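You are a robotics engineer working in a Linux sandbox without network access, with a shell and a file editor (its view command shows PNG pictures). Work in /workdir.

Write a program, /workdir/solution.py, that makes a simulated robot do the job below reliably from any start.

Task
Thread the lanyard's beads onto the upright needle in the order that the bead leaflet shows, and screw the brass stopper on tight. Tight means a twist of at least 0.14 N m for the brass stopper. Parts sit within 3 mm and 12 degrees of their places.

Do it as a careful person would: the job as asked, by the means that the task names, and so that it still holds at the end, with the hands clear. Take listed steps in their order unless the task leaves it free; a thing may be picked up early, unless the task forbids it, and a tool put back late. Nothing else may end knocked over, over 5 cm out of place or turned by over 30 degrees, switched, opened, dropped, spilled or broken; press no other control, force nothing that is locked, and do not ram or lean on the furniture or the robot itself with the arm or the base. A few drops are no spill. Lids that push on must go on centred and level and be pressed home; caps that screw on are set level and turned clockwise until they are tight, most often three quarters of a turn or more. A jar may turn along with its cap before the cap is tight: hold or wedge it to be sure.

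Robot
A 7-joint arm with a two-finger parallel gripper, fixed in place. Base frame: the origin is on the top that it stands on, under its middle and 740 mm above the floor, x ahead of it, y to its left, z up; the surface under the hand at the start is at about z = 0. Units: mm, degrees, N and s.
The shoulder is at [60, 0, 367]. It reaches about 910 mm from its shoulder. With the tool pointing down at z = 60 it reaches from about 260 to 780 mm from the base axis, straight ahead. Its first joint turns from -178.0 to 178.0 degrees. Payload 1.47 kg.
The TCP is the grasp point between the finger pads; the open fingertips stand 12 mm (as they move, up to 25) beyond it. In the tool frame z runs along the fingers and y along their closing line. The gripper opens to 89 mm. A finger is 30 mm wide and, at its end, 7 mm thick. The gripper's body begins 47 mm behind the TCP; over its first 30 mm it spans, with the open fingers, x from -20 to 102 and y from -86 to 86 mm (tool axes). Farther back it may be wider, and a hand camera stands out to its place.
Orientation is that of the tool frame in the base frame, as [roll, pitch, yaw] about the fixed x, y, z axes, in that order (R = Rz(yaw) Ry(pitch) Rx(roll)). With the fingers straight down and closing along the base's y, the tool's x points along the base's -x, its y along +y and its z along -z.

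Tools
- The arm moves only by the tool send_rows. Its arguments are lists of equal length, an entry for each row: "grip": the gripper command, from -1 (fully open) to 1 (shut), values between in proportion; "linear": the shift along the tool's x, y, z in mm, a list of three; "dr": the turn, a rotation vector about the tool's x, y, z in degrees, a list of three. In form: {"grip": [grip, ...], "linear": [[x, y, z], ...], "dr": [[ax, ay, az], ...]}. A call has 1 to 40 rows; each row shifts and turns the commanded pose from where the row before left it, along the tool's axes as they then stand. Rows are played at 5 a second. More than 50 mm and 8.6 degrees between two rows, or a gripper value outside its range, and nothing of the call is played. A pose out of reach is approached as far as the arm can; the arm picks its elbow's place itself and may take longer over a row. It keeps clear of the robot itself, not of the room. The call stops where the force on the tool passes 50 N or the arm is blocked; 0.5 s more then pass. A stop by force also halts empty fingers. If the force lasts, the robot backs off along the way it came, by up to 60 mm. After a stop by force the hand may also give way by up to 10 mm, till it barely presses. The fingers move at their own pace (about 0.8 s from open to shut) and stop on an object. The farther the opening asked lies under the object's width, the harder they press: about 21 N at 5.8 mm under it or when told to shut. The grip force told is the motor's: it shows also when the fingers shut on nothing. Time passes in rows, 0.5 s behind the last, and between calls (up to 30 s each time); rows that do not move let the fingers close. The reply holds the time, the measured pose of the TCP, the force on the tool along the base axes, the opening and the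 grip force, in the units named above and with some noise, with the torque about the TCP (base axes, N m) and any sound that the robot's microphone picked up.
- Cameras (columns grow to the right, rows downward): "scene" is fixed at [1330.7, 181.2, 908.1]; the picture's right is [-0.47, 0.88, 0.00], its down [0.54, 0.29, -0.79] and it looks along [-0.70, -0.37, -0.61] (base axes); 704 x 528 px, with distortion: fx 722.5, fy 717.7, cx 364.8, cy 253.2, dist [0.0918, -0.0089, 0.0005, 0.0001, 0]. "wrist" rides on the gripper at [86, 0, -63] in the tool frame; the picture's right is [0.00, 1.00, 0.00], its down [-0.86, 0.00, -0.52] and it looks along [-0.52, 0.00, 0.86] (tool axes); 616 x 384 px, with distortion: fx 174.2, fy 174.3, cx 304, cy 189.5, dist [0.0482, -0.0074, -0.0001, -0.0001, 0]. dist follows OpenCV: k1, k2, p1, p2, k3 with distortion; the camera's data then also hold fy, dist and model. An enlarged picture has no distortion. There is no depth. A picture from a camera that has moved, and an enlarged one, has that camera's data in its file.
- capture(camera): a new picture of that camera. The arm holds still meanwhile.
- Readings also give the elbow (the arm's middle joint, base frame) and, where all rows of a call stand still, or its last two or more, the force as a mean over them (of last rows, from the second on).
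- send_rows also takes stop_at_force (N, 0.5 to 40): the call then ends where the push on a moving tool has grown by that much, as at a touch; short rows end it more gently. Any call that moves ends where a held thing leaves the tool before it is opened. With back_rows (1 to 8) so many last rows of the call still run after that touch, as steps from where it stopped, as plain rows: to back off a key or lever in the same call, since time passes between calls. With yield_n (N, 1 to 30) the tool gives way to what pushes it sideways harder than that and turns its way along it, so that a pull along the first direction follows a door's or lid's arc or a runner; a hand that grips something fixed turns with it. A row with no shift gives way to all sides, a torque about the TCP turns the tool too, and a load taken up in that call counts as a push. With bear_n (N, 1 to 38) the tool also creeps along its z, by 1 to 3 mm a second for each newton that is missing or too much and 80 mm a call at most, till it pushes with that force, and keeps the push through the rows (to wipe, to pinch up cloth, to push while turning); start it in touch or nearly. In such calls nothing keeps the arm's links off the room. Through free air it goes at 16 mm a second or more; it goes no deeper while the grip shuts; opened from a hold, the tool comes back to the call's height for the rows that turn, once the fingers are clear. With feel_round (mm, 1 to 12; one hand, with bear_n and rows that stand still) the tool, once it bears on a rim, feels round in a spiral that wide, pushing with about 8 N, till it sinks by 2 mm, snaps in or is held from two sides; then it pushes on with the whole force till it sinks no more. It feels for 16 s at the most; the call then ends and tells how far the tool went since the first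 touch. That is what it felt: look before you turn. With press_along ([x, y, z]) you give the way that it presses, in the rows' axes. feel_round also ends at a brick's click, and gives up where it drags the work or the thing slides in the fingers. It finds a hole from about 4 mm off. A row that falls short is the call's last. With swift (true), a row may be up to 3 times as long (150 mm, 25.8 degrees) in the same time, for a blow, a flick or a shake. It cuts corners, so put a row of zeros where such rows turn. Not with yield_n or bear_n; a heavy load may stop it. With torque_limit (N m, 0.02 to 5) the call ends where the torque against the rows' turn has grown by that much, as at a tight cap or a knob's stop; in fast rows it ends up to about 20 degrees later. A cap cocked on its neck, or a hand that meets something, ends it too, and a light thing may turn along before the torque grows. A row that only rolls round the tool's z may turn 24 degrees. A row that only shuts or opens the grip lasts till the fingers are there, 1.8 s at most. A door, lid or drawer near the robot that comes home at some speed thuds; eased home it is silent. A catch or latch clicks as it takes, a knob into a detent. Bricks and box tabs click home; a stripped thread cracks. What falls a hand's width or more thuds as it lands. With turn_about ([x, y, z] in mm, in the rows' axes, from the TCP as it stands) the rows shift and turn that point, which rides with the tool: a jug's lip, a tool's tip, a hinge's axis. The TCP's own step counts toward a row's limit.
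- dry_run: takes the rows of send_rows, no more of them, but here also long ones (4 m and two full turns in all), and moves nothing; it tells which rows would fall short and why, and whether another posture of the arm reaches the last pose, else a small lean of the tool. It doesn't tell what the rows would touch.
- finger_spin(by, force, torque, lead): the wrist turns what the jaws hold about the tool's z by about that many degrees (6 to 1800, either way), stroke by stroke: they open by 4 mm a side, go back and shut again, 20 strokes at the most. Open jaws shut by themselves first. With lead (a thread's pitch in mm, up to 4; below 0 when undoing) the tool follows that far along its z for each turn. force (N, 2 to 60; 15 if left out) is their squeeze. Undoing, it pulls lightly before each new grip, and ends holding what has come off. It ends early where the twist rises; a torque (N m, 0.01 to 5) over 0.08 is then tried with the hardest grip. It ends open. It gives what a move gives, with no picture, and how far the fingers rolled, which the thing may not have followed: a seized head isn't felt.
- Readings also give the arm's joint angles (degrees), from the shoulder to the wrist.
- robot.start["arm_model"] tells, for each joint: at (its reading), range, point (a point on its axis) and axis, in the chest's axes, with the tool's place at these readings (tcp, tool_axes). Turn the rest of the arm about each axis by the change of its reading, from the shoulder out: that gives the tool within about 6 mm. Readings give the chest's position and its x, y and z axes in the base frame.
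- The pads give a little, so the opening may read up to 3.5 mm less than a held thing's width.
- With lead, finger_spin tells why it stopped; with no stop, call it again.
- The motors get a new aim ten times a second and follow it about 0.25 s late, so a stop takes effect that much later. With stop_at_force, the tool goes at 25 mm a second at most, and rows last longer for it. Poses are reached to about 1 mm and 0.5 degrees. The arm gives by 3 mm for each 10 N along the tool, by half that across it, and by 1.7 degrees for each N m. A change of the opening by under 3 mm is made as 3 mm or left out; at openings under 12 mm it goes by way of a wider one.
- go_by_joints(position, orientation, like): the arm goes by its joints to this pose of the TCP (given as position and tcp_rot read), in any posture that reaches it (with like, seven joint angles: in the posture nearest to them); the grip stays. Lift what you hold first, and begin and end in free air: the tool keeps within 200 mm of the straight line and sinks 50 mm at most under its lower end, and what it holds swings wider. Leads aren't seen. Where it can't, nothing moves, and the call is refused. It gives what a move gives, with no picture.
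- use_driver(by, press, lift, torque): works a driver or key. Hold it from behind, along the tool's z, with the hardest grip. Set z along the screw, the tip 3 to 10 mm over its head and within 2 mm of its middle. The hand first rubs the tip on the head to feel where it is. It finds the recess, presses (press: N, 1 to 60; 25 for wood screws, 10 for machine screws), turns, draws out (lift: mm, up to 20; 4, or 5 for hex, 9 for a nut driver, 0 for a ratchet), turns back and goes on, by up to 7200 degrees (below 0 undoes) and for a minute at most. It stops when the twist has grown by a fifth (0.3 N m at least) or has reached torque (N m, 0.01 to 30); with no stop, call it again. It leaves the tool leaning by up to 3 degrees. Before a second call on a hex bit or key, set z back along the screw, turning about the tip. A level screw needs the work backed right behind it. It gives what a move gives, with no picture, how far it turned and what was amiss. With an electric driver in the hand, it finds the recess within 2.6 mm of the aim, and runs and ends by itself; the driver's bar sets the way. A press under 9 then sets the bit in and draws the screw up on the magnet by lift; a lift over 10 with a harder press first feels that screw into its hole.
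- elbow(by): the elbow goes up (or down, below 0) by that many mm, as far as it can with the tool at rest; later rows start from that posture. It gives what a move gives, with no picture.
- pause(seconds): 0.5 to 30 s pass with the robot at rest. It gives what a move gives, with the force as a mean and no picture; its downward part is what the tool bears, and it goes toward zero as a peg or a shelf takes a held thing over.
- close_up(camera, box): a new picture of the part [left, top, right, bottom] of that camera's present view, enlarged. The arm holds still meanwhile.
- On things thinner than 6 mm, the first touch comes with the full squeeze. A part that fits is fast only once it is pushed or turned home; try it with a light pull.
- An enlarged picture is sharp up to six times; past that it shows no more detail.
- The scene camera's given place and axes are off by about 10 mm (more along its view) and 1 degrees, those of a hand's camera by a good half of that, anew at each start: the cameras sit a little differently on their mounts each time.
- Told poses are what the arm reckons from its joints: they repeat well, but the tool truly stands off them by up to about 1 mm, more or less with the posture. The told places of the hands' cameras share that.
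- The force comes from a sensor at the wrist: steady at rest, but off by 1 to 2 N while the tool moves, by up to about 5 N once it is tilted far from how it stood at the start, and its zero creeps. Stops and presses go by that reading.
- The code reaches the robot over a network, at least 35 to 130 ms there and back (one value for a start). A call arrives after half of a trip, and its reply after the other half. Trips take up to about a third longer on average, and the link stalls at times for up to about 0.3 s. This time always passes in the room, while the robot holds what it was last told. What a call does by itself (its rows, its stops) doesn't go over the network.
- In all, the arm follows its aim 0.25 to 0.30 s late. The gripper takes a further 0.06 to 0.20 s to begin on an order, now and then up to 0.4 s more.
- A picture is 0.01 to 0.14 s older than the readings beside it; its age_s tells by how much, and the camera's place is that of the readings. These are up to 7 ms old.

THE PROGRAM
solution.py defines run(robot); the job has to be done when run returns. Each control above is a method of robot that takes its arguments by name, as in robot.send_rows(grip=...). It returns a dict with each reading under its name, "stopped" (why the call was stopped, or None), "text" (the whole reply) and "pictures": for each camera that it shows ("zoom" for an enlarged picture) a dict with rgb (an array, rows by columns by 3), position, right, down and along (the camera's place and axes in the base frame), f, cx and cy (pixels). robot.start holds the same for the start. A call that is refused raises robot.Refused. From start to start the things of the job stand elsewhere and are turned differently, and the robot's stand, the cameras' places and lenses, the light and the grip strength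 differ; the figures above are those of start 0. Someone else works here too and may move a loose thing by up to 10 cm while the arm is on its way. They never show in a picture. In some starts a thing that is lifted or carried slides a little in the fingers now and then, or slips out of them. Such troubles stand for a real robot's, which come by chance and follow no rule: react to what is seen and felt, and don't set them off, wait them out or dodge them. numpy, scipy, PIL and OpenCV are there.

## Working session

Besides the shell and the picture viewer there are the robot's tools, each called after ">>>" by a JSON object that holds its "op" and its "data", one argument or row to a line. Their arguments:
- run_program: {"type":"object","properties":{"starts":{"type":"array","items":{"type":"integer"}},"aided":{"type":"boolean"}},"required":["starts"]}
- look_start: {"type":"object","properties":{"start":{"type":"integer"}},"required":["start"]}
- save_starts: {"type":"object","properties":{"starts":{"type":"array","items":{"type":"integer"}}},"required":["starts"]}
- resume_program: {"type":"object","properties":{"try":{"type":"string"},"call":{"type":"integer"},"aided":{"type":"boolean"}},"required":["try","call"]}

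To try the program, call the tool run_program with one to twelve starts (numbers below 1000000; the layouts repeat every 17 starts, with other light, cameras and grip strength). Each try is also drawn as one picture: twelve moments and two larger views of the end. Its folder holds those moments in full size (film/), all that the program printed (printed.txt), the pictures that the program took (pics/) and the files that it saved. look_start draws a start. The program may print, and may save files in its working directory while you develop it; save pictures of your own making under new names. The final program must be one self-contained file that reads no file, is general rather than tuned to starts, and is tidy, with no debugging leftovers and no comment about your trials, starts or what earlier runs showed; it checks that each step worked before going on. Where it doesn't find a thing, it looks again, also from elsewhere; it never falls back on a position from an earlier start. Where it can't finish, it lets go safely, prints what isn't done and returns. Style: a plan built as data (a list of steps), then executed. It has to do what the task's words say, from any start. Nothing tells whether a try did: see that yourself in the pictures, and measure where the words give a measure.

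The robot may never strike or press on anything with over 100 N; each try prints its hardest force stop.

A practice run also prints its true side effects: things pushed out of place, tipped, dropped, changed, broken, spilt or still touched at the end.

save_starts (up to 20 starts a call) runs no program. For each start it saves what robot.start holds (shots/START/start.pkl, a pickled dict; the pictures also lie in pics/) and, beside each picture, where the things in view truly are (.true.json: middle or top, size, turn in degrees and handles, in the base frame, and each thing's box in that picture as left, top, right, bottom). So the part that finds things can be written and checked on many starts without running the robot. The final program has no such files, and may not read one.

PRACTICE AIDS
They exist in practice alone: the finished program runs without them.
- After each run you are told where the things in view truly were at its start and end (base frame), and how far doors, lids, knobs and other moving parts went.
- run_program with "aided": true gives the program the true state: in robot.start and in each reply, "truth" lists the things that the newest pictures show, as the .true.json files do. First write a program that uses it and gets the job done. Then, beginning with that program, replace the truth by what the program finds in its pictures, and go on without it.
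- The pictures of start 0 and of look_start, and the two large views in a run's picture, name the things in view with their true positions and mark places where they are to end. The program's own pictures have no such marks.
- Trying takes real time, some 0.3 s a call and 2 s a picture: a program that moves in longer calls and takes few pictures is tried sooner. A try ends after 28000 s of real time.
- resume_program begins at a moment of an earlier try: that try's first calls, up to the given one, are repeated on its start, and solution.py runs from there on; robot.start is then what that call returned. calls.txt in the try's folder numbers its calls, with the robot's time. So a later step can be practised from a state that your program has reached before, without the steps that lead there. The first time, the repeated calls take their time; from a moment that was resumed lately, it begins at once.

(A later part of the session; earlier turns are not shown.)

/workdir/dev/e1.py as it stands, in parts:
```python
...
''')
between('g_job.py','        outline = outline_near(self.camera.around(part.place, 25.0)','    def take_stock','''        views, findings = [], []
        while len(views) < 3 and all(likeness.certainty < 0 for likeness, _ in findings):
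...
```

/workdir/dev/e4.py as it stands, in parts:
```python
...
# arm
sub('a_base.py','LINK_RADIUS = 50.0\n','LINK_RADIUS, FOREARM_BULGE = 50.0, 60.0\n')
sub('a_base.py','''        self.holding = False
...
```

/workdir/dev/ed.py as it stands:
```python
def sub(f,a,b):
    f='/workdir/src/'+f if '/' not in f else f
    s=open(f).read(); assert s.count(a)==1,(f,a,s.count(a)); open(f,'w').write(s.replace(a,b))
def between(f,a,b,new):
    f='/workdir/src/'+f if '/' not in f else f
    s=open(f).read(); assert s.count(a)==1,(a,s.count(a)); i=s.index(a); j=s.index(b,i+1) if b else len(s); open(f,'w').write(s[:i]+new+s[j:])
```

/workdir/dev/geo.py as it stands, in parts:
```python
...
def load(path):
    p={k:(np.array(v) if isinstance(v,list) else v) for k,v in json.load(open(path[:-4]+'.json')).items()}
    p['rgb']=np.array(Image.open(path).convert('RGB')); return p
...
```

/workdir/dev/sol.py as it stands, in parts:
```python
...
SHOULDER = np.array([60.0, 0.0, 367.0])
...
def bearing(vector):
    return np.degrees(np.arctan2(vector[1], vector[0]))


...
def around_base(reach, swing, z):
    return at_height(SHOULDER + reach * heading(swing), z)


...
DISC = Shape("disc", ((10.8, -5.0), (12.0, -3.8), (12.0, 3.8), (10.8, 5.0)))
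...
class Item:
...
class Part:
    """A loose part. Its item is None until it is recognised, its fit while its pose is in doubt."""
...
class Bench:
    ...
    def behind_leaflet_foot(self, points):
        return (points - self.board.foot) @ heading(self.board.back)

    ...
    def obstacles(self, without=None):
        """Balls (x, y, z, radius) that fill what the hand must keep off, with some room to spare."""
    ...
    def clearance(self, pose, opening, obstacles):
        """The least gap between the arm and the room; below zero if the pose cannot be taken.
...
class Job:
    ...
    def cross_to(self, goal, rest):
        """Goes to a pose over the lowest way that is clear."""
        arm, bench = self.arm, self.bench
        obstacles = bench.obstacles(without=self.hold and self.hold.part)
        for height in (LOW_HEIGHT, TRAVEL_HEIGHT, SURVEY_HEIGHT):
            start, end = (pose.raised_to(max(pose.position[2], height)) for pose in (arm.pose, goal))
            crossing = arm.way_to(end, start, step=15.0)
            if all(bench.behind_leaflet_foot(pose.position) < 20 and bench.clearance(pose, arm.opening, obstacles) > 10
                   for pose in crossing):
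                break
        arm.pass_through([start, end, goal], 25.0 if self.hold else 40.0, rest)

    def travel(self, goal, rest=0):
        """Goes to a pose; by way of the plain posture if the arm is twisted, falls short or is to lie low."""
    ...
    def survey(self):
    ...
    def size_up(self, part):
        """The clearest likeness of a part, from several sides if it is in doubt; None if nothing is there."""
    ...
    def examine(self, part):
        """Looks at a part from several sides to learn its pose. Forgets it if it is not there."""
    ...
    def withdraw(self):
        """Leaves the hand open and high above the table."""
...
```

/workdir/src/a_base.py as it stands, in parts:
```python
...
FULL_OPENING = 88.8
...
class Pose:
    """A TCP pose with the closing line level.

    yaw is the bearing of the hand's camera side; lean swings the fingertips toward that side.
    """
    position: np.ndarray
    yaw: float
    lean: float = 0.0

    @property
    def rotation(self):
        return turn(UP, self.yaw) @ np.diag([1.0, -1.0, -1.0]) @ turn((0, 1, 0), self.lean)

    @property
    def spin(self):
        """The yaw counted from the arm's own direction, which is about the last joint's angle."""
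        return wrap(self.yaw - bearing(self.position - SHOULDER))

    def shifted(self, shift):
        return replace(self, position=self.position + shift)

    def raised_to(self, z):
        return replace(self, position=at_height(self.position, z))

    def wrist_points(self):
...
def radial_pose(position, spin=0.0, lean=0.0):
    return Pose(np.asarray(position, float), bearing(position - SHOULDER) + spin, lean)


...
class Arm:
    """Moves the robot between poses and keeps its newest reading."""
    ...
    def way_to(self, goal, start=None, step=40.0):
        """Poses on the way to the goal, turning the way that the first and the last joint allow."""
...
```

```bash
cd /workdir; n=$(grep -n "its limit\|50 N\|the arm was" runs/034_start156/log.txt | head -1 | cut -d: -f1); sed -n "$((n-22)),$((n+25))p" runs/034_start156/log.txt | cut -c1-240
```

```text
    #30 pic
  >> size green [ 548. -370.] ('green', [(0.12, 'hex'), (0.36, 'stopper')])
    #31 44.4 send_r7  [499.1, -427.1, 300.0] [-179.9, 0.2, -89.4] F [-0.1, 0.0, 0.0] w 88.8 [-35, 30, -12, 82, 6, 69, 41]  
    #32 pic
  >> size black [ 660. -427.] ('black', [(0.16, 'disc'), (0.41, 'stopper')])
    #33 46.9 send_r7  [579.2, -305.7, 299.7] [-179.9, -0.2, -75.3] F [0.0, -0.2, 0.0] w 88.8 [-25, 27, -7, 85, 4, 68, 43]  
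    #34 pic
  >> size reddish [ 499. -225.] ('orange', [(0.1, 'barrel'), (0.57, 'round')])
    #35 pic
  >> size yellowish [ 764. -307.] ('yellow', [(0.11, 'hex'), (0.35, 'stopper')])
    #36 pic
  >> size blue [ 570. -201.] ('blue', [(0.1, 'barrel'), (0.58, 'round')])
    #37 pic
  >> size yellowish [ 810. -354.] ('yellow', [(0.15, 'stopper'), (0.28, 'disc')])
    #38 50.0 send_r7  [504.4, -199.1, 299.8] [180.0, -0.1, -69.3] F [0.3, -0.2, -0.2] w 88.8 [-19, 5, -5, 116, 0, 59, 45]  
    #39 pic
  >> size black [ 665. -119.] ('black', [(0.1, 'disc'), (0.37, 'stopper')])
    #40 pic
  >> size reddish [ 358. -196.] ('orange', [(0.13, 'round'), (0.46, 'barrel')])
  >> stock [('blue round bead', [537.0, -458.0]), ('red round bead', [426.0, -420.0]), ('green hex bead', [549.0, -369.0]), ('black disc bead', [660.0, -428.0]), ('orange barrel bead', [499.0, -225.0]), ('yellow hex bead', [764.0, -306.0]),
thread the black disc bead
  >> grasp ('shift', 'spin 0 lean 10 off -10.5 open 40')
    #41 52.1 send_r12  [581.9, -311.5, 196.6] [179.6, -3.7, -52.6] F [-0.7, 1.5, 2.8] w 39.9 [-26, 32, -5, 96, 1, 49, 22] stopped in row 6: the force on the tool passed its limit at 50 N (the  
  !! pick Mishap the arm was stopped in row 6: the force on the tool passed its limit at 50 N (the readings are from after the stop); the commanded pose is now the measured one
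  black disc bead: the arm was stopped in row 6: the force on the tool passed its limit at 50 N (the readings are from after the stop); the commanded pose is now the measured one
    #42 54.5 send_r9  [581.1, -311.4, 369.6] [-179.9, -0.2, -31.0] F [-0.1, -0.2, -0.4] w 39.9 [-30, 27, -2, 74, 1, 79, 0]  
    #43 pic
    #44 pic
  >> grasp ('shift', 'spin -30 lean 10 off -10.5 open 40')
    #45 58.0 send_r12  [662.5, -433.9, 73.3] [179.9, -9.9, -65.1] F [0.2, -0.1, 0.0] w 39.9 [-30, 72, -10, 48, 5, 52, 30]  
    #46 pic
    #47 59.1 send_r1  [663.2, -435.4, 64.7] [179.9, -10.0, -65.7] F [0.0, -0.4, 0.1] w 39.9 [-30, 74, -10, 46, 5, 52, 31]  
    #48 61.1 send_r7 {'stop_at_force': 4.0} [663.0, -434.6, 31.4] [180.0, -10.0, -65.7] F [0.2, -0.3, 0.2] w 39.9 [-30, 79, -10, 42, 5, 51, 31]  
    #49 63.0 send_r9 {'stop_at_force': 3.0} [663.2, -434.4, 26.2] [180.0, -9.9, -65.6] F [-0.2, -0.1, 0.7] w 39.9 [-31, 80, -10, 41, 5, 51, 31] stopped in row 7: the force on the tool changed by as much as was aske 
    #50 64.0 send_r2  [662.4, -434.3, 28.2] [-179.7, -10.2, -65.2] F [0.0, -0.2, 0.0] w 39.9 [-30, 78, -10, 44, 5, 49, 30]  
    #51 65.6 send_r3  [662.3, -434.4, 28.1] [-179.7, -10.2, -65.2] F [0.0, -0.2, 0.0] w 23.9 [-30, 78, -10, 44, 5, 49, 30]  
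  >> pick disc [ 660.14 -428.8     5.03] tilt 0 brg 0 mis 0.07 sc -0.04 ('TRUE', 'disc ', array([0.14, 0.2 , 0.03]), 0, -107.0)
  >> held [-9.98 -0.   21.65] table -0.85
  >> spot Pose(position=array([ 674.33, -257.4 ,   28.12]), yaw=np.float64(-22.733348724352084), lean=10)
    #52 69.4 send_r15  [675.3, -257.5, 52.7] [179.8, -10.0, -23.0] F [0.2, 0.0, -0.1] w 23.9 [-23, 55, 1, 85, -2, 30, 1]  
    #53 71.0 send_r5 {'stop_at_force': 4.0} [674.2, -257.3, 32.2] [179.8, -9.9, -22.5] F [0.1, -0.5, 0.2] w 23.9 [-23, 57, 1, 84, -2, 29, 1]  
    #54 72.8 send_r10 {'stop_at_force': 3.0} [674.2, -257.5, 28.2] [-179.7, -9.8, -22.6] F [0.4, -0.3, 0.6] w 23.9 [-24, 58, 1, 84, -1, 28, 0] stopped in row 6: the force on the tool changed by as much as was aske 
    #55 73.6 send_r1  [674.1, -257.5, 28.2] [-179.7, -9.8, -22.6] F [0.4, -0.3, 0.5] w 23.9 [-24, 58, 1, 84, -1, 29, 0]  
    #56 75.2 send_r3  [674.1, -257.5, 28.1] [-179.7, -9.8, -22.6] F [0.2, -0.3, 0.2] w 36.8 [-24, 58, 1, 84, -1, 29, 0]  
    #57 79.2 send_r12  [697.4, -104.7, 226.1] [179.7, -0.2, -9.5] F [0.1, -0.3, 0.1] w 36.8 [-12, 40, 5, 77, -4, 63, 2]  
    #58 pic
    #59 83.0 send_r11  [460.2, -284.8, 225.3] [-179.9, 0.1, -50.5] F [0.0, -0.1, -0.1] w 36.8 [-27, 12, -9, 121, 2, 48, 13]  
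    #60 pic
```

```bash
cd /workdir; n=$(grep -n "did not close" runs/034_start182/log.txt | head -1 | cut -d: -f1); sed -n "$((n-12)),$((n+32))p" runs/034_start182/log.txt | cut -c1-220; grep -h ">> hand" runs/034_start181/log.txt runs/034_start305/log.txt | cut -c1-200 | awk '{ if ($0 ~ /mis 0.[3-9]|mis [1-9]|None|tilt [1-9]/) print }'
```

```text
    #210 pic
  >> seen True
set the brass stopper on the thread
  >> grasp ('thread', 'spin 0 lean 0 off 0.0 open 38')
    #211 347.8 send_r13  [167.0, -259.0, 72.6] [-179.8, 0.2, -67.5] F [0.4, -0.2, 0.0] w 36.7 [-40, 8, -21, 165, 24, 8, -17]  
    #212 pic
    #213 348.8 send_r1  [168.1, -260.4, 61.4] [179.9, -0.1, -67.5] F [0.1, -0.1, 0.1] w 36.7 [-46, 12, -14, 164, 32, 5, -23]  
    #214 350.9 send_r7 {'stop_at_force': 4.0} [166.9, -259.4, 29.0] [179.9, 0.0, -67.6] F [0.2, 0.0, -0.1] w 36.7 [-63, 21, 5, 161, 41, -3, -31]  
    #215 352.9 send_r9 {'stop_at_force': 3.0} [167.3, -260.0, 24.1] [179.9, 0.0, -67.9] F [0.3, -0.3, 0.2] w 36.7 [-64, 23, 7, 160, 41, -4, -31] stopped in row 7: the force on the tool changed by as much as was aske 
    #216 353.9 send_r2  [166.9, -259.9, 26.2] [179.9, 0.0, -67.4] F [0.6, 0.1, -0.4] w 36.7 [-64, 22, 6, 161, 40, -4, -31]  
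    #217 355.6 send_r3  [167.0, -259.9, 26.2] [179.9, 0.0, -67.4] F [0.4, -0.1, -0.4] w 0.0 [-64, 22, 6, 161, 40, -4, -31]  
    #218 357.2 send_r3  [166.9, -260.0, 26.2] [179.9, 0.0, -67.4] F [0.3, -0.2, -0.4] w 37.9 [-64, 22, 6, 161, 40, -4, -31]  
  !! pick Mishap the fingers did not close on it
  brass stopper: the fingers did not close on it
    #219 360.8 send_r14  [173.0, -279.1, 369.7] [-179.8, 0.1, -67.7] F [0.1, 0.0, -0.4] w 37.9 [-37, -39, -24, 141, -15, 76, 15]  
    #220 pic
    #221 pic
    #222 364.0 send_r8  [137.3, -349.8, 226.0] [179.9, 0.0, -77.3] F [0.3, 0.1, -0.1] w 37.9 [-38, -16, -40, 148, -15, 46, 11]  
    #223 pic
  >> examined yellowish [ 167.39 -259.97    8.04] brass stopper False
    #224 366.4 send_r5  [164.4, -291.0, 225.9] [179.9, -0.1, -70.7] F [0.2, -0.1, 0.0] w 37.9 [-38, -27, -33, 157, -19, 48, 16]  
    #225 pic
    #226 369.7 send_r9  [283.0, -110.9, 226.8] [-179.7, -0.2, -26.1] F [0.5, 0.1, -0.2] w 37.9 [-13, -40, -15, 168, -12, 52, 9]  
    #227 pic
  >> any2 stopper [ 193.26 -200.29    8.46] tilt 0 brg 0 mis 0.17 sc 0.17 ('TRUE', 'brass', array([-0.74,  0.71,  0.46]), 0, -54.0)
  >> examined yellowish [ 193.26 -200.29    8.46] brass stopper True
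  >> grasp ('thread', 'spin 30 lean 0 off 0.0 open 38')
    #228 373.7 send_r10  [193.0, -200.7, 71.9] [179.9, 0.1, -26.6] F [0.5, 0.1, -0.1] w 37.9 [-18, 4, -29, 172, 28, 4, -49]  
    #229 pic
    #230 374.8 send_r1  [192.2, -200.1, 62.0] [179.9, 0.1, -26.2] F [0.0, -0.2, -0.1] w 37.9 [-32, 8, -11, 170, 46, 2, -62]  
    #231 376.8 send_r7 {'stop_at_force': 4.0} [192.0, -199.2, 28.6] [-180.0, 0.0, -26.7] F [-0.6, 0.2, 0.2] w 37.9 [-70, 23, 28, 164, 64, -12, -81]  
    #232 378.7 send_r9 {'stop_at_force': 3.0} [192.8, -201.1, 23.9] [180.0, -0.1, -26.2] F [0.5, 0.0, 1.0] w 37.9 [-72, 25, 29, 164, 62, -14, -81] stopped in row 6: the force on the tool changed by as much as was aske 
    #233 379.8 send_r2  [192.7, -200.8, 26.4] [180.0, -0.2, -26.1] F [0.4, 0.0, -0.2] w 37.9 [-72, 24, 29, 164, 62, -13, -81]  
    #234 381.4 send_r3  [192.7, -200.8, 26.3] [-180.0, -0.2, -26.6] F [0.5, 0.0, -0.1] w 20.4 [-72, 24, 29, 164, 63, -13, -81]  
  >> pick stopper [ 192.4  -200.55    7.99] tilt 0 brg 0 mis 0.15 sc 0.15 ('TRUE', 'brass', array([-1.6 ,  0.45, -0.01]), 0, -54.0)
  >> held [-0.44 -0.   18.  ] table -0.91
    #235 386.8 send_r19  [416.1, -324.2, 224.7] [179.9, 0.1, -42.2] F [0.2, -0.2, -0.8] w 20.4 [-30, 10, -12, 123, 3, 48, -2]  
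    #236 pic
  >> hand [-1.2 -0.2] stopper [ 414.99 -322.87  206.7 ] tilt 0 brg 0 mis 0.10 sc 0.10 ('TRUE', 'brass', array([-1.01,  1.13, -0.3 ]), 0, -64.0)
    #237 388.2 send_r3  [415.1, -325.3, 203.3] [179.9, 0.1, -42.6] F [0.5, -0.1, -0.6] w 20.4 [-30, 12, -12, 124, 4, 44, -2]  
    #238 390.1 send_r6 {'stop_at_force': 4.5} [415.8, -325.6, 194.9] [179.9, 0.1, -42.7] F [0.3, 0.3, -0.1] w 20.4 [-30, 13, -12, 124, 4, 43, -3]  
  >> entered 5.4 [-0.5  0. ] F [ 0. -0.]
    #239 391.5 send_r5 {'stop_at_force': 3.0} [415.1, -325.5, 192.0] [179.9, 0.1, -42.6] F [0.1, 0.2, -0.3] w 20.4 [-30, 14, -12, 124, 4, 42, -3] stopped in row 4: the force on the tool changed by as much as was aske 
    #240 410.5 finger0 {'by': 360, 'force': 20, 'torque': 0.2, 'lead': 0.7} [414.3, -324.8, 191.9] [-180.0, 0.2, 136.9] F [0.0, -0.1, 0.0] w 31.7 [1, 18, -45, 124, 18, 44, 167]  ['fingers rolled: 360.0']
    #241 412.0 send_r3  [414.3, -324.8, 191.9] [-180.0, 0.2, 136.9] F [0.1, -0.1, 0.1] w 35.5 [1, 18, -45, 124, 18, 44, 167]  
  >> hand [-1.9 -0.2] barrel [521.98 134.43 208.56] tilt 0 brg 0 mis 0.30 sc 0.20 ('TRUE', 'barre', array([-2.02, -0.57, -2.44]), 0, 123.0)
  >> hand [-0.6  0. ] barrel [545.42  57.16 207.91] tilt 39 brg -164 mis 0.50 sc 0.50 ('TRUE', 'barre', array([-1.58,  0.16, -5.09]), 0, 123.0)
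```

```bash
cd /workdir/dev; python3 - <<'E'
from ed import *
A='a_base.py'; G='g_job.py'
sub(A,'''    @property
    def twisted(self):''','''    @property
    def coming_openings(self):
        """The openings that the fingers pass through on their way to the one asked."""
        asked = FULL_OPENING * (1 - self.grip) / 2
        return np.linspace(self.opening, asked, 1 + round(abs(asked - self.opening) / 16))

    @property
    def twisted(self):''')
sub(G,'''            if all(bench.behind_leaflet_foot(pose.position) < 20 and bench.clearance(pose, arm.opening, obstacles) > 10
                   for pose in crossing):''','''            if all(bench.behind_leaflet_foot(pose.position) < 20 and bench.clearance(pose, opening, obstacles) > 10
                   for opening in arm.coming_openings for pose in crossing):''')
E
sh build.sh; cd ..; sed -n '/def cross_to/,/def view_from/p' dev/sol.py; python3 - <<'E'
import sys,pickle,time; sys.path.insert(0,'dev')
import sol, numpy as np
from sol import *
S=pickle.load(open('runs/034_start156/save.pkl','rb')); b=S[-1]['bench']; b.stack_top=20; b.parts=[]
class R: start={}
arm=Arm(R())
s=Pose(np.array([504.4,-199.1,299.8]),-69.3); g=radial_pose(np.array([668,-436,85.]),0,10)
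ob=b.obstacles()
for o in np.linspace(88.8,40,4):
    t=time.time(); print(o,min(b.clearance(p,o,ob) for p in arm.way_to(g,s,15)),time.time()-t)
E
```

```text
    def cross_to(self, goal, rest):
        """Goes to a pose over the lowest way that is clear."""
        arm, bench = self.arm, self.bench
        obstacles = bench.obstacles(without=self.hold and self.hold.part)
        for height in (LOW_HEIGHT, TRAVEL_HEIGHT, SURVEY_HEIGHT):
            start, end = (pose.raised_to(max(pose.position[2], height)) for pose in (arm.pose, goal))
            crossing = arm.way_to(end, start, step=15.0)
            if all(bench.behind_leaflet_foot(pose.position) < 20 and bench.clearance(pose, opening, obstacles) > 10
                   for opening in arm.coming_openings for pose in crossing):
                break
        arm.pass_through([start, end, goal], 25.0 if self.hold else 40.0, rest)

    def travel(self, goal, rest=0):
        """Goes to a pose; by way of the plain posture if the arm is twisted, falls short or is to lie low."""
        if self.arm.twisted or goal.lean > 25 and goal.position[2] < LOW_HEIGHT:
            self.unfold_over(goal)
        try:
            self.cross_to(goal, rest)
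        except FellShort:
            self.unfold_over(goal)
            self.cross_to(goal, rest)

    def view_from(self, points, rate, places):
88.8 17.42863198018523 0.03286576271057129
72.53333333333333 8.264274924626598 0.031151533126831055
56.266666666666666 0.01812407911193148 0.03088974952697754
40.0 -7.0 0.032029151916503906
```

>>> {"op": "run_program", "data": {
  "starts": [156,173,170,172,176,178,179,180,185,184,188,305],
  "aided": true
}}

```text
start 156: the program ran to its end; ended at 600 s after 283 calls; force stops 0; side effects: none; picture: runs/035_start156/film.png
truly, at the start (base frame, mm): disc bead middle [660.0, -429.0, 5.0], turned -107.0 degrees; round bead middle [359.0, -195.0, 9.0], turned -29.0 degrees; barrel bead middle [571.0, -202.0, 10.0], turned -118.0 degrees; hex bead middle [764.0, -307.0, 8.0], turned -143.0 degrees; round bead middle [426.0, -421.0, 9.0], turned 52.0 degrees; hex bead middle [549.0, -370.0, 8.0], turned 94.0 degrees; barrel bead middle [500.0, -226.0, 10.0], turned 89.0 degrees; round bead middle [536.0, -460.0, 9.0], turned -57.0 degrees; disc bead middle [666.0, -118.0, 5.0], turned -34.0 degrees; brass stopper middle [811.0, -356.0, 8.0], turned 9.0 degrees
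truly, at the end (base frame, mm): disc bead middle [565.0, -325.0, 25.0], turned -111.0 degrees; round bead middle [565.0, -324.0, 39.0], turned -11.0 degrees; barrel bead middle [565.0, -324.0, 58.0], turned -146.0 degrees; hex bead middle [565.0, -326.0, 75.0], turned -130.0 degrees; round bead middle [565.0, -324.0, 91.0], turned 71.0 degrees; hex bead middle [565.0, -325.0, 108.0], turned 179.0 degrees; barrel bead middle [565.0, -325.0, 125.0], turned 86.0 degrees; round bead middle [565.0, -324.0, 144.0], turned -156.0 degrees; disc bead middle [565.0, -324.0, 157.0], turned -56.0 degrees; brass stopper middle [565.0, -325.0, 170.0], turned -109.0 degrees; bead leaflet middle [572.0, -593.0, 133.0], turned -178.0 degrees
find the needle, the leaflet and the loose parts
measure the needle's tip
read the leaflet and match the parts with it
thread the black disc bead
thread the orange round bead
thread the blue barrel bead
thread the yellow hex bead
thread the red round bead
thread the green hex bead
thread the orange barrel bead
thread the blue round bead
thread the black disc bead
set the brass stopper on the thread
screw the brass stopper tight
take the hand clear
The beads are threaded and the stopper is tight.

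start 173: the program ran to its end; ended at 620 s after 291 calls; force stops 0; side effects: none; picture: runs/035_start173/film.png
truly, at the start (base frame, mm): disc bead middle [660.0, -429.0, 5.0], turned -107.0 degrees; round bead middle [359.0, -195.0, 9.0], turned -29.0 degrees; barrel bead middle [571.0, -202.0, 10.0], turned -118.0 degrees; hex bead middle [764.0, -307.0, 8.0], turned -143.0 degrees; round bead middle [426.0, -421.0, 9.0], turned 52.0 degrees; hex bead middle [549.0, -370.0, 8.0], turned 94.0 degrees; barrel bead middle [500.0, -226.0, 10.0], turned 89.0 degrees; round bead middle [536.0, -460.0, 9.0], turned -57.0 degrees; disc bead middle [666.0, -118.0, 5.0], turned -34.0 degrees; brass stopper middle [811.0, -356.0, 8.0], turned 9.0 degrees
truly, at the end (base frame, mm): disc bead middle [565.0, -325.0, 25.0], turned -104.0 degrees; round bead middle [565.0, -325.0, 39.0], turned -32.0 degrees; barrel bead middle [565.0, -325.0, 58.0], turned -145.0 degrees; hex bead middle [565.0, -325.0, 75.0], turned -136.0 degrees; round bead middle [565.0, -325.0, 91.0], turned 68.0 degrees; hex bead middle [565.0, -325.0, 108.0], turned -177.0 degrees; barrel bead middle [565.0, -325.0, 125.0], turned 86.0 degrees; round bead middle [566.0, -325.0, 144.0], turned -45.0 degrees; disc bead middle [565.0, -325.0, 157.0], turned -56.0 degrees; brass stopper middle [565.0, -325.0, 170.0], turned -110.0 degrees; bead leaflet middle [572.0, -593.0, 133.0], turned -178.0 degrees
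find the needle, the leaflet and the loose parts
measure the needle's tip
read the leaflet and match the parts with it
thread the black disc bead
thread the orange round bead
thread the blue barrel bead
thread the yellow hex bead
thread the red round bead
thread the green hex bead
thread the orange barrel bead
thread the blue round bead
  blue round bead: it is no longer there
thread the black disc bead
set the brass stopper on the thread
screw the brass stopper tight
take the hand clear
The beads are threaded and the stopper is tight.

start 170: the program ran to its end; ended at 482 s after 214 calls; force stops 0; side effects: none; picture: runs/035_start170/film.png
truly, at the start (base frame, mm): disc bead middle [644.0, -385.0, 5.0], turned 147.0 degrees; round bead middle [423.0, -307.0, 9.0], turned -36.0 degrees; barrel bead middle [567.0, -204.0, 10.0], turned 36.0 degrees; hex bead middle [394.0, -427.0, 8.0], turned 11.0 degrees; round bead middle [469.0, -384.0, 9.0], turned 34.0 degrees; hex bead middle [550.0, -397.0, 8.0], turned -41.0 degrees; barrel bead middle [601.0, -275.0, 10.0], turned 102.0 degrees; round bead middle [300.0, -257.0, 9.0], turned 50.0 degrees; disc bead middle [390.0, -379.0, 5.0], turned 57.0 degrees; brass stopper middle [631.0, -139.0, 8.0], turned -57.0 degrees; blue cord plug middle [150.0, -451.0, 7.0], turned 180.0 degrees; orange cord plug middle [93.0, -451.0, 7.0], turned 180.0 degrees; blue strand middle [155.0, -325.0, 4.0]; orange strand middle [98.0, -325.0, 4.0]; braid chart middle [-95.0, -589.0, 133.0], turned 180.0 degrees
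truly, at the end (base frame, mm): disc bead middle [516.0, -326.0, 157.0], turned 146.0 degrees; round bead middle [514.0, -326.0, 39.0], turned -21.0 degrees; barrel bead middle [515.0, -326.0, 58.0], turned 9.0 degrees; hex bead middle [515.0, -325.0, 75.0], turned 3.0 degrees; round bead middle [515.0, -325.0, 91.0], turned 84.0 degrees; hex bead middle [515.0, -325.0, 108.0], turned 0.0 degrees; barrel bead middle [516.0, -325.0, 125.0], turned 89.0 degrees; round bead middle [515.0, -326.0, 144.0], turned 63.0 degrees; disc bead middle [515.0, -325.0, 25.0], turned 44.0 degrees; brass stopper middle [515.0, -325.0, 170.0], turned 138.0 degrees; bead leaflet middle [513.0, -591.0, 133.0], turned -180.0 degrees
find the needle, the leaflet and the loose parts
measure the needle's tip
read the leaflet and match the parts with it
thread the black disc bead
thread the orange round bead
thread the blue barrel bead
thread the yellow hex bead
thread the red round bead
thread the green hex bead
thread the orange barrel bead
thread the blue round bead
thread the black disc bead
set the brass stopper on the thread
screw the brass stopper tight
take the hand clear
The beads are threaded and the stopper is tight.

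start 172: the program ran to its end; ended at 590 s after 275 calls; force stops 0; side effects: none; picture: runs/035_start172/film.png
truly, at the start (base frame, mm): disc bead middle [647.0, -221.0, 5.0], turned 15.0 degrees; round bead middle [362.0, -334.0, 9.0], turned 30.0 degrees; barrel bead middle [725.0, -187.0, 10.0], turned 27.0 degrees; hex bead middle [408.0, -339.0, 8.0], turned 102.0 degrees; round bead middle [514.0, -225.0, 9.0], turned 155.0 degrees; hex bead middle [650.0, -167.0, 8.0], turned 152.0 degrees; barrel bead middle [491.0, -409.0, 10.0], turned -81.0 degrees; round bead middle [732.0, -313.0, 9.0], turned -29.0 degrees; disc bead middle [542.0, -281.0, 5.0], turned 29.0 degrees; brass stopper middle [676.0, -424.0, 8.0], turned 74.0 degrees; orange strand middle [198.0, -325.0, 4.0]; blue strand middle [255.0, -325.0, 4.0]; orange cord plug middle [193.0, -451.0, 7.0], turned 180.0 degrees; blue cord plug middle [250.0, -451.0, 7.0], turned 180.0 degrees; orange cord plug middle [193.0, -199.0, 7.0], turned -180.0 degrees; blue cord plug middle [250.0, -199.0, 7.0], turned -180.0 degrees
truly, at the end (base frame, mm): disc bead middle [614.0, -325.0, 157.0], turned 5.0 degrees; round bead middle [615.0, -326.0, 39.0], turned 30.0 degrees; barrel bead middle [615.0, -325.0, 58.0], turned -7.0 degrees; hex bead middle [615.0, -325.0, 75.0], turned 56.0 degrees; round bead middle [614.0, -325.0, 91.0], turned 154.0 degrees; hex bead middle [616.0, -325.0, 108.0], turned 120.0 degrees; barrel bead middle [615.0, -325.0, 125.0], turned -62.0 degrees; round bead middle [614.0, -325.0, 144.0], turned -40.0 degrees; disc bead middle [615.0, -324.0, 25.0], turned 57.0 degrees; brass stopper middle [615.0, -325.0, 170.0], turned -58.0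 degrees; bead leaflet middle [588.0, -597.0, 133.0], turned 179.0 degrees
find the needle, the leaflet and the loose parts
measure the needle's tip
read the leaflet and match the parts with it
thread the black disc bead
thread the orange round bead
thread the blue barrel bead
thread the yellow hex bead
  yellow hex bead: it slipped out of the fingers
thread the red round bead
thread the green hex bead
thread the orange barrel bead
thread the blue round bead
thread the black disc bead
set the brass stopper on the thread
screw the brass stopper tight
take the hand clear
The beads are threaded and the stopper is tight.

start 176: the program ran to its end; ended at 561 s after 265 calls; force stops 0; side effects: none; picture: runs/035_start176/film.png
truly, at the start (base frame, mm): disc bead middle [586.0, -349.0, 5.0], turned -74.0 degrees; round bead middle [630.0, -274.0, 9.0], turned 177.0 degrees; barrel bead middle [401.0, -278.0, 10.0], turned -123.0 degrees; hex bead middle [687.0, -274.0, 8.0], turned 50.0 degrees; round bead middle [755.0, -180.0, 9.0], turned 164.0 degrees; hex bead middle [583.0, -133.0, 8.0], turned 58.0 degrees; barrel bead middle [664.0, -78.0, 10.0], turned -159.0 degrees; round bead middle [667.0, -14.0, 9.0], turned 42.0 degrees; disc bead middle [733.0, -348.0, 5.0], turned 61.0 degrees; brass stopper middle [665.0, -180.0, 8.0], turned 23.0 degrees; blue cord plug middle [250.0, -99.0, 7.0], turned -180.0 degrees; blue strand middle [255.0, -225.0, 4.0]
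truly, at the end (base frame, mm): disc bead middle [615.0, -225.0, 25.0], turned -164.0 degrees; round bead middle [614.0, -225.0, 39.0], turned -151.0 degrees; barrel bead middle [615.0, -224.0, 58.0], turned -120.0 degrees; hex bead middle [615.0, -225.0, 75.0], turned 57.0 degrees; round bead middle [615.0, -226.0, 91.0], turned 123.0 degrees; hex bead middle [615.0, -225.0, 108.0], turned 59.0 degrees; barrel bead middle [615.0, -226.0, 125.0], turned 177.0 degrees; round bead middle [615.0, -226.0, 144.0], turned 5.0 degrees; disc bead middle [615.0, -225.0, 157.0], turned 65.0 degrees; brass stopper middle [615.0, -225.0, 170.0], turned -52.0 degrees; bead leaflet middle [604.0, -491.0, 133.0], turned 178.0 degrees
find the needle, the leaflet and the loose parts
measure the needle's tip
read the leaflet and match the parts with it
thread the black disc bead
thread the orange round bead
thread the blue barrel bead
thread the yellow hex bead
thread the red round bead
thread the green hex bead
thread the orange barrel bead
thread the blue round bead
thread the black disc bead
set the brass stopper on the thread
screw the brass stopper tight
take the hand clear
The beads are threaded and the stopper is tight.

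start 178: the program ran to its end; ended at 538 s after 248 calls; force stops 0; side effects: none; picture: runs/035_start178/film.png
truly, at the start (base frame, mm): disc bead middle [390.0, -127.0, 5.0], turned -43.0 degrees; round bead middle [422.0, -71.0, 9.0], turned -137.0 degrees; barrel bead middle [768.0, -228.0, 10.0], turned 70.0 degrees; hex bead middle [689.0, -22.0, 8.0], turned 157.0 degrees; round bead middle [592.0, -304.0, 9.0], turned -93.0 degrees; hex bead middle [634.0, -110.0, 8.0], turned -134.0 degrees; barrel bead middle [333.0, -281.0, 10.0], turned 73.0 degrees; round bead middle [518.0, -320.0, 9.0], turned -138.0 degrees; disc bead middle [434.0, -222.0, 5.0], turned 122.0 degrees; brass stopper middle [605.0, -183.0, 8.0], turned -108.0 degrees; bead leaflet middle [546.0, -468.0, 133.0], turned -179.0 degrees; blue cord plug middle [200.0, -351.0, 7.0], turned 180.0 degrees; orange cord plug middle [143.0, -351.0, 7.0], turned 180.0 degrees; blue strand middle [205.0, -225.0, 4.0]
truly, at the end (base frame, mm): disc bead middle [565.0, -225.0, 157.0], turned -75.0 degrees; round bead middle [565.0, -225.0, 39.0], turned -160.0 degrees; hex bead middle [565.0, -225.0, 75.0], turned 126.0 degrees; round bead middle [565.0, -226.0, 91.0], turned -110.0 degrees; hex bead middle [566.0, -225.0, 108.0], turned 175.0 degrees; barrel bead middle [565.0, -226.0, 125.0], turned 71.0 degrees; round bead middle [565.0, -225.0, 144.0], turned -155.0 degrees; disc bead middle [565.0, -225.0, 25.0], turned 74.0 degrees; brass stopper middle [565.0, -225.0, 170.0], turned 5.0 degrees; bead leaflet middle [546.0, -468.0, 133.0], turned -179.0 degrees
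find the needle, the leaflet and the loose parts
measure the needle's tip
read the leaflet and match the parts with it
thread the black disc bead
thread the orange round bead
thread the blue barrel bead
thread the yellow hex bead
thread the red round bead
thread the green hex bead
thread the orange barrel bead
thread the blue round bead
thread the black disc bead
set the brass stopper on the thread
screw the brass stopper tight
take the hand clear
The beads are threaded and the stopper is tight.

start 179: the program ran to its end; ended at 549 s after 255 calls; force stops 0; side effects: none; picture: runs/035_start179/film.png
truly, at the start (base frame, mm): disc bead middle [692.0, -346.0, 5.0], turned -1.0 degrees; round bead middle [571.0, -161.0, 9.0], turned 122.0 degrees; barrel bead middle [549.0, -274.0, 10.0], turned -103.0 degrees; hex bead middle [479.0, -312.0, 8.0], turned -102.0 degrees; round bead middle [456.0, -185.0, 9.0], turned 7.0 degrees; hex bead middle [430.0, -228.0, 8.0], turned -91.0 degrees; barrel bead middle [497.0, -147.0, 10.0], turned -143.0 degrees; round bead middle [561.0, -348.0, 9.0], turned -145.0 degrees; disc bead middle [554.0, -66.0, 5.0], turned -109.0 degrees; brass stopper middle [338.0, -208.0, 8.0], turned 165.0 degrees; blue cord plug middle [200.0, -351.0, 7.0], turned 180.0 degrees; orange cord plug middle [143.0, -351.0, 7.0], turned 180.0 degrees; braid chart middle [-45.0, -489.0, 133.0], turned -180.0 degrees; orange strand middle [148.0, -225.0, 4.0]; blue strand middle [205.0, -225.0, 4.0]
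truly, at the end (base frame, mm): disc bead middle [566.0, -225.0, 157.0], turned -74.0 degrees; round bead middle [566.0, -225.0, 39.0], turned 154.0 degrees; barrel bead middle [566.0, -226.0, 58.0], turned -50.0 degrees; hex bead middle [565.0, -225.0, 75.0], turned -109.0 degrees; round bead middle [565.0, -224.0, 91.0], turned -49.0 degrees; hex bead middle [566.0, -226.0, 108.0], turned -56.0 degrees; barrel bead middle [564.0, -225.0, 125.0], turned -165.0 degrees; round bead middle [565.0, -225.0, 144.0], turned 124.0 degrees; disc bead middle [565.0, -225.0, 25.0], turned -147.0 degrees; brass stopper middle [565.0, -225.0, 170.0], turned 24.0 degrees; bead leaflet middle [565.0, -489.0, 133.0], turned -180.0 degrees
find the needle, the leaflet and the loose parts
measure the needle's tip
read the leaflet and match the parts with it
thread the black disc bead
thread the orange round bead
thread the blue barrel bead
thread the yellow hex bead
thread the red round bead
thread the green hex bead
thread the orange barrel bead
thread the blue round bead
thread the black disc bead
  black disc bead: it slipped out of the fingers
set the brass stopper on the thread
screw the brass stopper tight
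take the hand clear
The beads are threaded and the stopper is tight.

start 180: the program ran to its end; ended at 665 s after 327 calls; force stops 0; side effects: none; picture: runs/035_start180/film.png
truly, at the start (base frame, mm): disc bead middle [580.0, -314.0, 5.0], turned 68.0 degrees; round bead middle [457.0, -377.0, 9.0], turned -167.0 degrees; barrel bead middle [313.0, -357.0, 10.0], turned -166.0 degrees; hex bead middle [374.0, -300.0, 8.0], turned 28.0 degrees; round bead middle [702.0, -348.0, 9.0], turned -162.0 degrees; hex bead middle [556.0, -179.0, 8.0], turned -44.0 degrees; barrel bead middle [330.0, -175.0, 10.0], turned -78.0 degrees; round bead middle [370.0, -95.0, 9.0], turned 157.0 degrees; disc bead middle [647.0, -224.0, 5.0], turned -70.0 degrees; brass stopper middle [673.0, -147.0, 8.0], turned 85.0 degrees
truly, at the end (base frame, mm): disc bead middle [516.0, -275.0, 25.0], turned 76.0 degrees; round bead middle [514.0, -275.0, 39.0], turned -172.0 degrees; barrel bead middle [516.0, -275.0, 58.0], turned 45.0 degrees; hex bead middle [515.0, -275.0, 75.0], turned 67.0 degrees; round bead middle [515.0, -275.0, 91.0], turned -180.0 degrees; hex bead middle [515.0, -275.0, 108.0], turned -60.0 degrees; barrel bead middle [515.0, -276.0, 125.0], turned -93.0 degrees; round bead middle [515.0, -275.0, 144.0], turned 123.0 degrees; disc bead middle [515.0, -274.0, 157.0], turned -100.0 degrees; brass stopper middle [515.0, -275.0, 170.0], turned -109.0 degrees; bead leaflet middle [541.0, -543.0, 133.0], turned 180.0 degrees
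find the needle, the leaflet and the loose parts
measure the needle's tip
read the leaflet and match the parts with it
thread the black disc bead
thread the orange round bead
thread the blue barrel bead
  blue barrel bead: it is no longer there
  blue barrel bead: it slipped out of the fingers
  blue barrel bead: it is not on the needle
  blue barrel bead: it slipped out of the fingers
thread the yellow hex bead
thread the red round bead
thread the green hex bead
thread the orange barrel bead
thread the blue round bead
thread the black disc bead
set the brass stopper on the thread
  brass stopper: it slipped out of the fingers
screw the brass stopper tight
take the hand clear
The beads are threaded and the stopper is tight.

start 185: the program ran to its end; ended at 460 s after 209 calls; force stops 0; side effects: none; picture: runs/035_start185/film.png
truly, at the start (base frame, mm): disc bead middle [463.0, 63.0, 5.0], turned -11.0 degrees; round bead middle [606.0, 201.0, 9.0], turned 144.0 degrees; barrel bead middle [680.0, 297.0, 10.0], turned 66.0 degrees; hex bead middle [397.0, 89.0, 8.0], turned 128.0 degrees; round bead middle [415.0, 365.0, 9.0], turned -72.0 degrees; hex bead middle [377.0, 255.0, 8.0], turned -125.0 degrees; barrel bead middle [683.0, 225.0, 10.0], turned 33.0 degrees; round bead middle [682.0, 106.0, 9.0], turned -77.0 degrees; disc bead middle [481.0, 280.0, 5.0], turned 95.0 degrees; brass stopper middle [639.0, 151.0, 8.0], turned 39.0 degrees; bead leaflet middle [710.0, -52.0, 133.0], turned -135.0 degrees; blue strand middle [269.0, -120.0, 4.0]
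truly, at the end (base frame, mm): disc bead middle [523.0, 134.0, 25.0], turned -10.0 degrees; round bead middle [524.0, 134.0, 39.0], turned 144.0 degrees; barrel bead middle [523.0, 134.0, 58.0], turned 60.0 degrees; hex bead middle [524.0, 134.0, 75.0], turned 120.0 degrees; round bead middle [524.0, 134.0, 91.0], turned -95.0 degrees; hex bead middle [523.0, 134.0, 108.0], turned -134.0 degrees; barrel bead middle [523.0, 135.0, 125.0], turned 44.0 degrees; round bead middle [523.0, 134.0, 144.0], turned -162.0 degrees; disc bead middle [524.0, 134.0, 157.0], turned 87.0 degrees; brass stopper middle [523.0, 134.0, 170.0], turned -89.0 degrees; bead leaflet middle [710.0, -52.0, 133.0], turned -135.0 degrees
find the needle, the leaflet and the loose parts
measure the needle's tip
read the leaflet and match the parts with it
thread the black disc bead
thread the orange round bead
thread the blue barrel bead
thread the yellow hex bead
thread the red round bead
thread the green hex bead
thread the orange barrel bead
thread the blue round bead
thread the black disc bead
set the brass stopper on the thread
screw the brass stopper tight
take the hand clear
The beads are threaded and the stopper is tight.

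start 184: the program ran to its end; ended at 541 s after 244 calls; force stops 0; side effects: none; picture: runs/035_start184/film.png
truly, at the start (base frame, mm): disc bead middle [556.0, -317.0, 5.0], turned -49.0 degrees; round bead middle [444.0, -174.0, 9.0], turned 66.0 degrees; barrel bead middle [618.0, -319.0, 10.0], turned 115.0 degrees; hex bead middle [489.0, -317.0, 8.0], turned 167.0 degrees; round bead middle [741.0, -297.0, 9.0], turned 54.0 degrees; hex bead middle [654.0, -108.0, 8.0], turned 78.0 degrees; barrel bead middle [689.0, -293.0, 10.0], turned -43.0 degrees; round bead middle [462.0, -258.0, 9.0], turned -133.0 degrees; disc bead middle [601.0, -217.0, 5.0], turned -131.0 degrees; brass stopper middle [345.0, -115.0, 8.0], turned 0.0 degrees
truly, at the end (base frame, mm): disc bead middle [565.0, -275.0, 25.0], turned -14.0 degrees; round bead middle [565.0, -274.0, 39.0], turned 33.0 degrees; barrel bead middle [565.0, -275.0, 58.0], turned 122.0 degrees; hex bead middle [565.0, -275.0, 75.0], turned -121.0 degrees; round bead middle [565.0, -275.0, 91.0], turned 19.0 degrees; hex bead middle [565.0, -275.0, 108.0], turned 66.0 degrees; barrel bead middle [565.0, -275.0, 125.0], turned -70.0 degrees; round bead middle [565.0, -275.0, 144.0], turned -160.0 degrees; disc bead middle [565.0, -275.0, 157.0], turned -95.0 degrees; brass stopper middle [565.0, -275.0, 170.0], turned 180.0 degrees; bead leaflet middle [566.0, -537.0, 133.0], turned -178.0 degrees
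find the needle, the leaflet and the loose parts
measure the needle's tip
read the leaflet and match the parts with it
thread the black disc bead
thread the orange round bead
thread the blue barrel bead
thread the yellow hex bead
thread the red round bead
thread the green hex bead
thread the orange barrel bead
thread the blue round bead
thread the black disc bead
set the brass stopper on the thread
screw the brass stopper tight
take the hand clear
The beads are threaded and the stopper is tight.

start 188: the program ran to its end; ended at 524 s after 242 calls; force stops 0; side effects: none; picture: runs/035_start188/film.png
truly, at the start (base frame, mm): disc bead middle [253.0, -739.0, 5.0], turned -127.0 degrees; round bead middle [-16.0, -563.0, 9.0], turned 158.0 degrees; barrel bead middle [398.0, -513.0, 10.0], turned -60.0 degrees; hex bead middle [275.0, -627.0, 8.0], turned -23.0 degrees; round bead middle [151.0, -467.0, 9.0], turned -84.0 degrees; hex bead middle [97.0, -575.0, 8.0], turned -8.0 degrees; barrel bead middle [179.0, -684.0, 10.0], turned -75.0 degrees; round bead middle [172.0, -373.0, 9.0], turned 11.0 degrees; disc bead middle [201.0, -502.0, 5.0], turned 180.0 degrees; brass stopper middle [17.0, -439.0, 8.0], turned -157.0 degrees
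truly, at the end (base frame, mm): disc bead middle [170.0, -559.0, 157.0], turned -133.0 degrees; round bead middle [170.0, -559.0, 39.0], turned 165.0 degrees; barrel bead middle [170.0, -559.0, 58.0], turned -91.0 degrees; hex bead middle [170.0, -558.0, 75.0], turned -36.0 degrees; round bead middle [170.0, -559.0, 91.0], turned -109.0 degrees; hex bead middle [170.0, -558.0, 108.0], turned 73.0 degrees; barrel bead middle [170.0, -558.0, 125.0], turned -72.0 degrees; round bead middle [169.0, -559.0, 144.0], turned 1.0 degrees; disc bead middle [170.0, -559.0, 25.0], turned -103.0 degrees; brass stopper middle [170.0, -559.0, 170.0], turned 67.0 degrees; bead leaflet middle [32.0, -803.0, 133.0], turned 136.0 degrees
find the needle, the leaflet and the loose parts
measure the needle's tip
read the leaflet and match the parts with it
thread the black disc bead
thread the orange round bead
thread the blue barrel bead
thread the yellow hex bead
thread the red round bead
  red round bead: it is no longer there
thread the green hex bead
thread the orange barrel bead
thread the blue round bead
thread the black disc bead
set the brass stopper on the thread
screw the brass stopper tight
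take the hand clear
The beads are threaded and the stopper is tight.

start 305: the program ran to its end; ended at 581 s after 275 calls; force stops 0; side effects: none; picture: runs/035_start305/film.png
truly, at the start (base frame, mm): disc bead middle [645.0, -324.0, 5.0], turned -105.0 degrees; round bead middle [478.0, -328.0, 9.0], turned -135.0 degrees; barrel bead middle [443.0, -391.0, 10.0], turned -138.0 degrees; hex bead middle [510.0, -216.0, 8.0], turned -134.0 degrees; round bead middle [526.0, -404.0, 9.0], turned -63.0 degrees; hex bead middle [70.0, -300.0, 8.0], turned -8.0 degrees; barrel bead middle [360.0, -209.0, 10.0], turned 160.0 degrees; round bead middle [251.0, -286.0, 9.0], turned -80.0 degrees; disc bead middle [548.0, -310.0, 5.0], turned 78.0 degrees; brass stopper middle [165.0, -205.0, 8.0], turned 158.0 degrees
truly, at the end (base frame, mm): disc bead middle [365.0, -275.0, 157.0], turned -137.0 degrees; round bead middle [365.0, -275.0, 39.0], turned -170.0 degrees; barrel bead middle [365.0, -275.0, 58.0], turned -173.0 degrees; hex bead middle [365.0, -274.0, 75.0], turned -119.0 degrees; round bead middle [364.0, -275.0, 91.0], turned 134.0 degrees; hex bead middle [365.0, -276.0, 108.0], turned 55.0 degrees; barrel bead middle [365.0, -275.0, 125.0], turned 157.0 degrees; round bead middle [365.0, -275.0, 144.0], turned -79.0 degrees; disc bead middle [364.0, -275.0, 25.0], turned 54.0 degrees; brass stopper middle [365.0, -275.0, 170.0], turned 27.0 degrees; bead leaflet middle [368.0, -543.0, 133.0], turned 179.0 degrees
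find the needle, the leaflet and the loose parts
measure the needle's tip
read the leaflet and match the parts with it
thread the black disc bead
thread the orange round bead
thread the blue barrel bead
thread the yellow hex bead
thread the red round bead
  red round bead: it is no longer there
thread the green hex bead
thread the orange barrel bead
thread the blue round bead
thread the black disc bead
set the brass stopper on the thread
  brass stopper: it has shifted in the fingers
screw the brass stopper tight
take the hand clear
The beads are threaded and the stopper is tight.
```

```bash
cd /workdir; cat > solution.py <<'E'
import sys; sys.path.insert(0,'/workdir/dev')
import spy, sol, numpy as np
from sol import *
def main(robot):
    job=Job(robot); job.survey()
    side=np.sign(job.bench.needle[1])
    def go(p,spin=0,lean=0):
        g=radial_pose(np.array(p,float),spin,lean)
        try: job.travel(g,rest=1); print('ARRIVED',p,round(np.linalg.norm(job.arm.position-g.position),1))
        except Failure as e: print('RAISED',p,type(e).__name__,e)
    n=job.bench.needle
    go((-142,side*189,226),-45); go((n[0],n[1],226),0)
    go((-150,side*150,300),120); go((n[0],n[1],226),-100)
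    go((200,side*-250,300),0); go((-100,side*200,300),0); go((n[0],n[1],226),0)
    go((100,side*60,330),0); go((n[0],n[1],226),0)
    far=around_base(900,bearing(n-SHOULDER)-side*45,370)
    go(tuple(far),0); go((n[0],n[1],226),0)
    for place in ((-53,side*160,8),(-152,side*252,8),(-400,0,8)):
        part=Part('black',np.array(place,float)); job.bench.parts.append(part)
        print('SIZE',place,job.size_up(part)); job.wanted=[Item('black',DISC)]; job.examine(part)
        go((n[0],n[1],226),0)
    job.withdraw()
def run(robot): spy.run(robot,main)
E
grep -n "^DISC\|^[A-Z, ]*DISC" dev/sol.py | head -3
```

```text
685:DISC = Shape("disc", ((10.8, -5.0), (12.0, -3.8), (12.0, 3.8), (10.8, 5.0)))
```

>>> {"op": "run_program", "data": {
  "starts": [305,177],
  "aided": true
}}

```text
start 305: the program ran to its end; ended at 121 s after 49 calls; force stops 0; side effects: none; picture: runs/036_start305/film.png
truly, at the start (base frame, mm): disc bead middle [645.0, -324.0, 5.0], turned -105.0 degrees; round bead middle [478.0, -328.0, 9.0], turned -135.0 degrees; barrel bead middle [443.0, -391.0, 10.0], turned -138.0 degrees; hex bead middle [510.0, -216.0, 8.0], turned -134.0 degrees; round bead middle [526.0, -404.0, 9.0], turned -63.0 degrees; hex bead middle [70.0, -300.0, 8.0], turned -8.0 degrees; barrel bead middle [360.0, -209.0, 10.0], turned 160.0 degrees; round bead middle [251.0, -286.0, 9.0], turned -80.0 degrees; disc bead middle [548.0, -310.0, 5.0], turned 78.0 degrees; brass stopper middle [165.0, -205.0, 8.0], turned 158.0 degrees
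truly, at the end (base frame, mm): disc bead middle [645.0, -324.0, 5.0], turned -105.0 degrees; round bead middle [478.0, -328.0, 9.0], turned -135.0 degrees; barrel bead middle [443.0, -391.0, 10.0], turned -138.0 degrees; hex bead middle [510.0, -216.0, 8.0], turned -134.0 degrees; round bead middle [526.0, -404.0, 9.0], turned -63.0 degrees; hex bead middle [70.0, -300.0, 8.0], turned -8.0 degrees; barrel bead middle [360.0, -209.0, 10.0], turned 160.0 degrees; round bead middle [251.0, -286.0, 9.0], turned -80.0 degrees; disc bead middle [548.0, -310.0, 5.0], turned 78.0 degrees; brass stopper middle [165.0, -205.0, 8.0], turned 158.0 degrees; bead leaflet middle [368.0, -543.0, 133.0], turned 179.0 degrees

start 177: the program ran to its end; ended at 216 s after 119 calls; force stops 1, the hardest at 50 N; side effects: none; picture: runs/036_start177/film.png
truly, at the start (base frame, mm): disc bead middle [339.0, 633.0, 5.0], turned 158.0 degrees; round bead middle [341.0, 323.0, 9.0], turned 142.0 degrees; barrel bead middle [282.0, 363.0, 10.0], turned 118.0 degrees; hex bead middle [234.0, 389.0, 8.0], turned 58.0 degrees; round bead middle [391.0, 358.0, 9.0], turned -156.0 degrees; hex bead middle [324.0, 419.0, 8.0], turned -127.0 degrees; barrel bead middle [156.0, 555.0, 10.0], turned 161.0 degrees; round bead middle [289.0, 597.0, 9.0], turned -66.0 degrees; disc bead middle [163.0, 500.0, 5.0], turned 106.0 degrees; brass stopper middle [253.0, 211.0, 8.0], turned -3.0 degrees
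truly, at the end (base frame, mm): disc bead middle [339.0, 633.0, 5.0], turned 158.0 degrees; round bead middle [341.0, 323.0, 9.0], turned 142.0 degrees; barrel bead middle [282.0, 363.0, 10.0], turned 118.0 degrees; hex bead middle [234.0, 389.0, 8.0], turned 58.0 degrees; round bead middle [391.0, 358.0, 9.0], turned -156.0 degrees; hex bead middle [324.0, 419.0, 8.0], turned -127.0 degrees; barrel bead middle [156.0, 555.0, 10.0], turned 161.0 degrees; round bead middle [289.0, 597.0, 9.0], turned -66.0 degrees; disc bead middle [163.0, 500.0, 5.0], turned 106.0 degrees; brass stopper middle [253.0, 211.0, 8.0], turned -3.0 degrees; bead leaflet middle [540.0, 467.0, 133.0], turned -87.0 degrees
```

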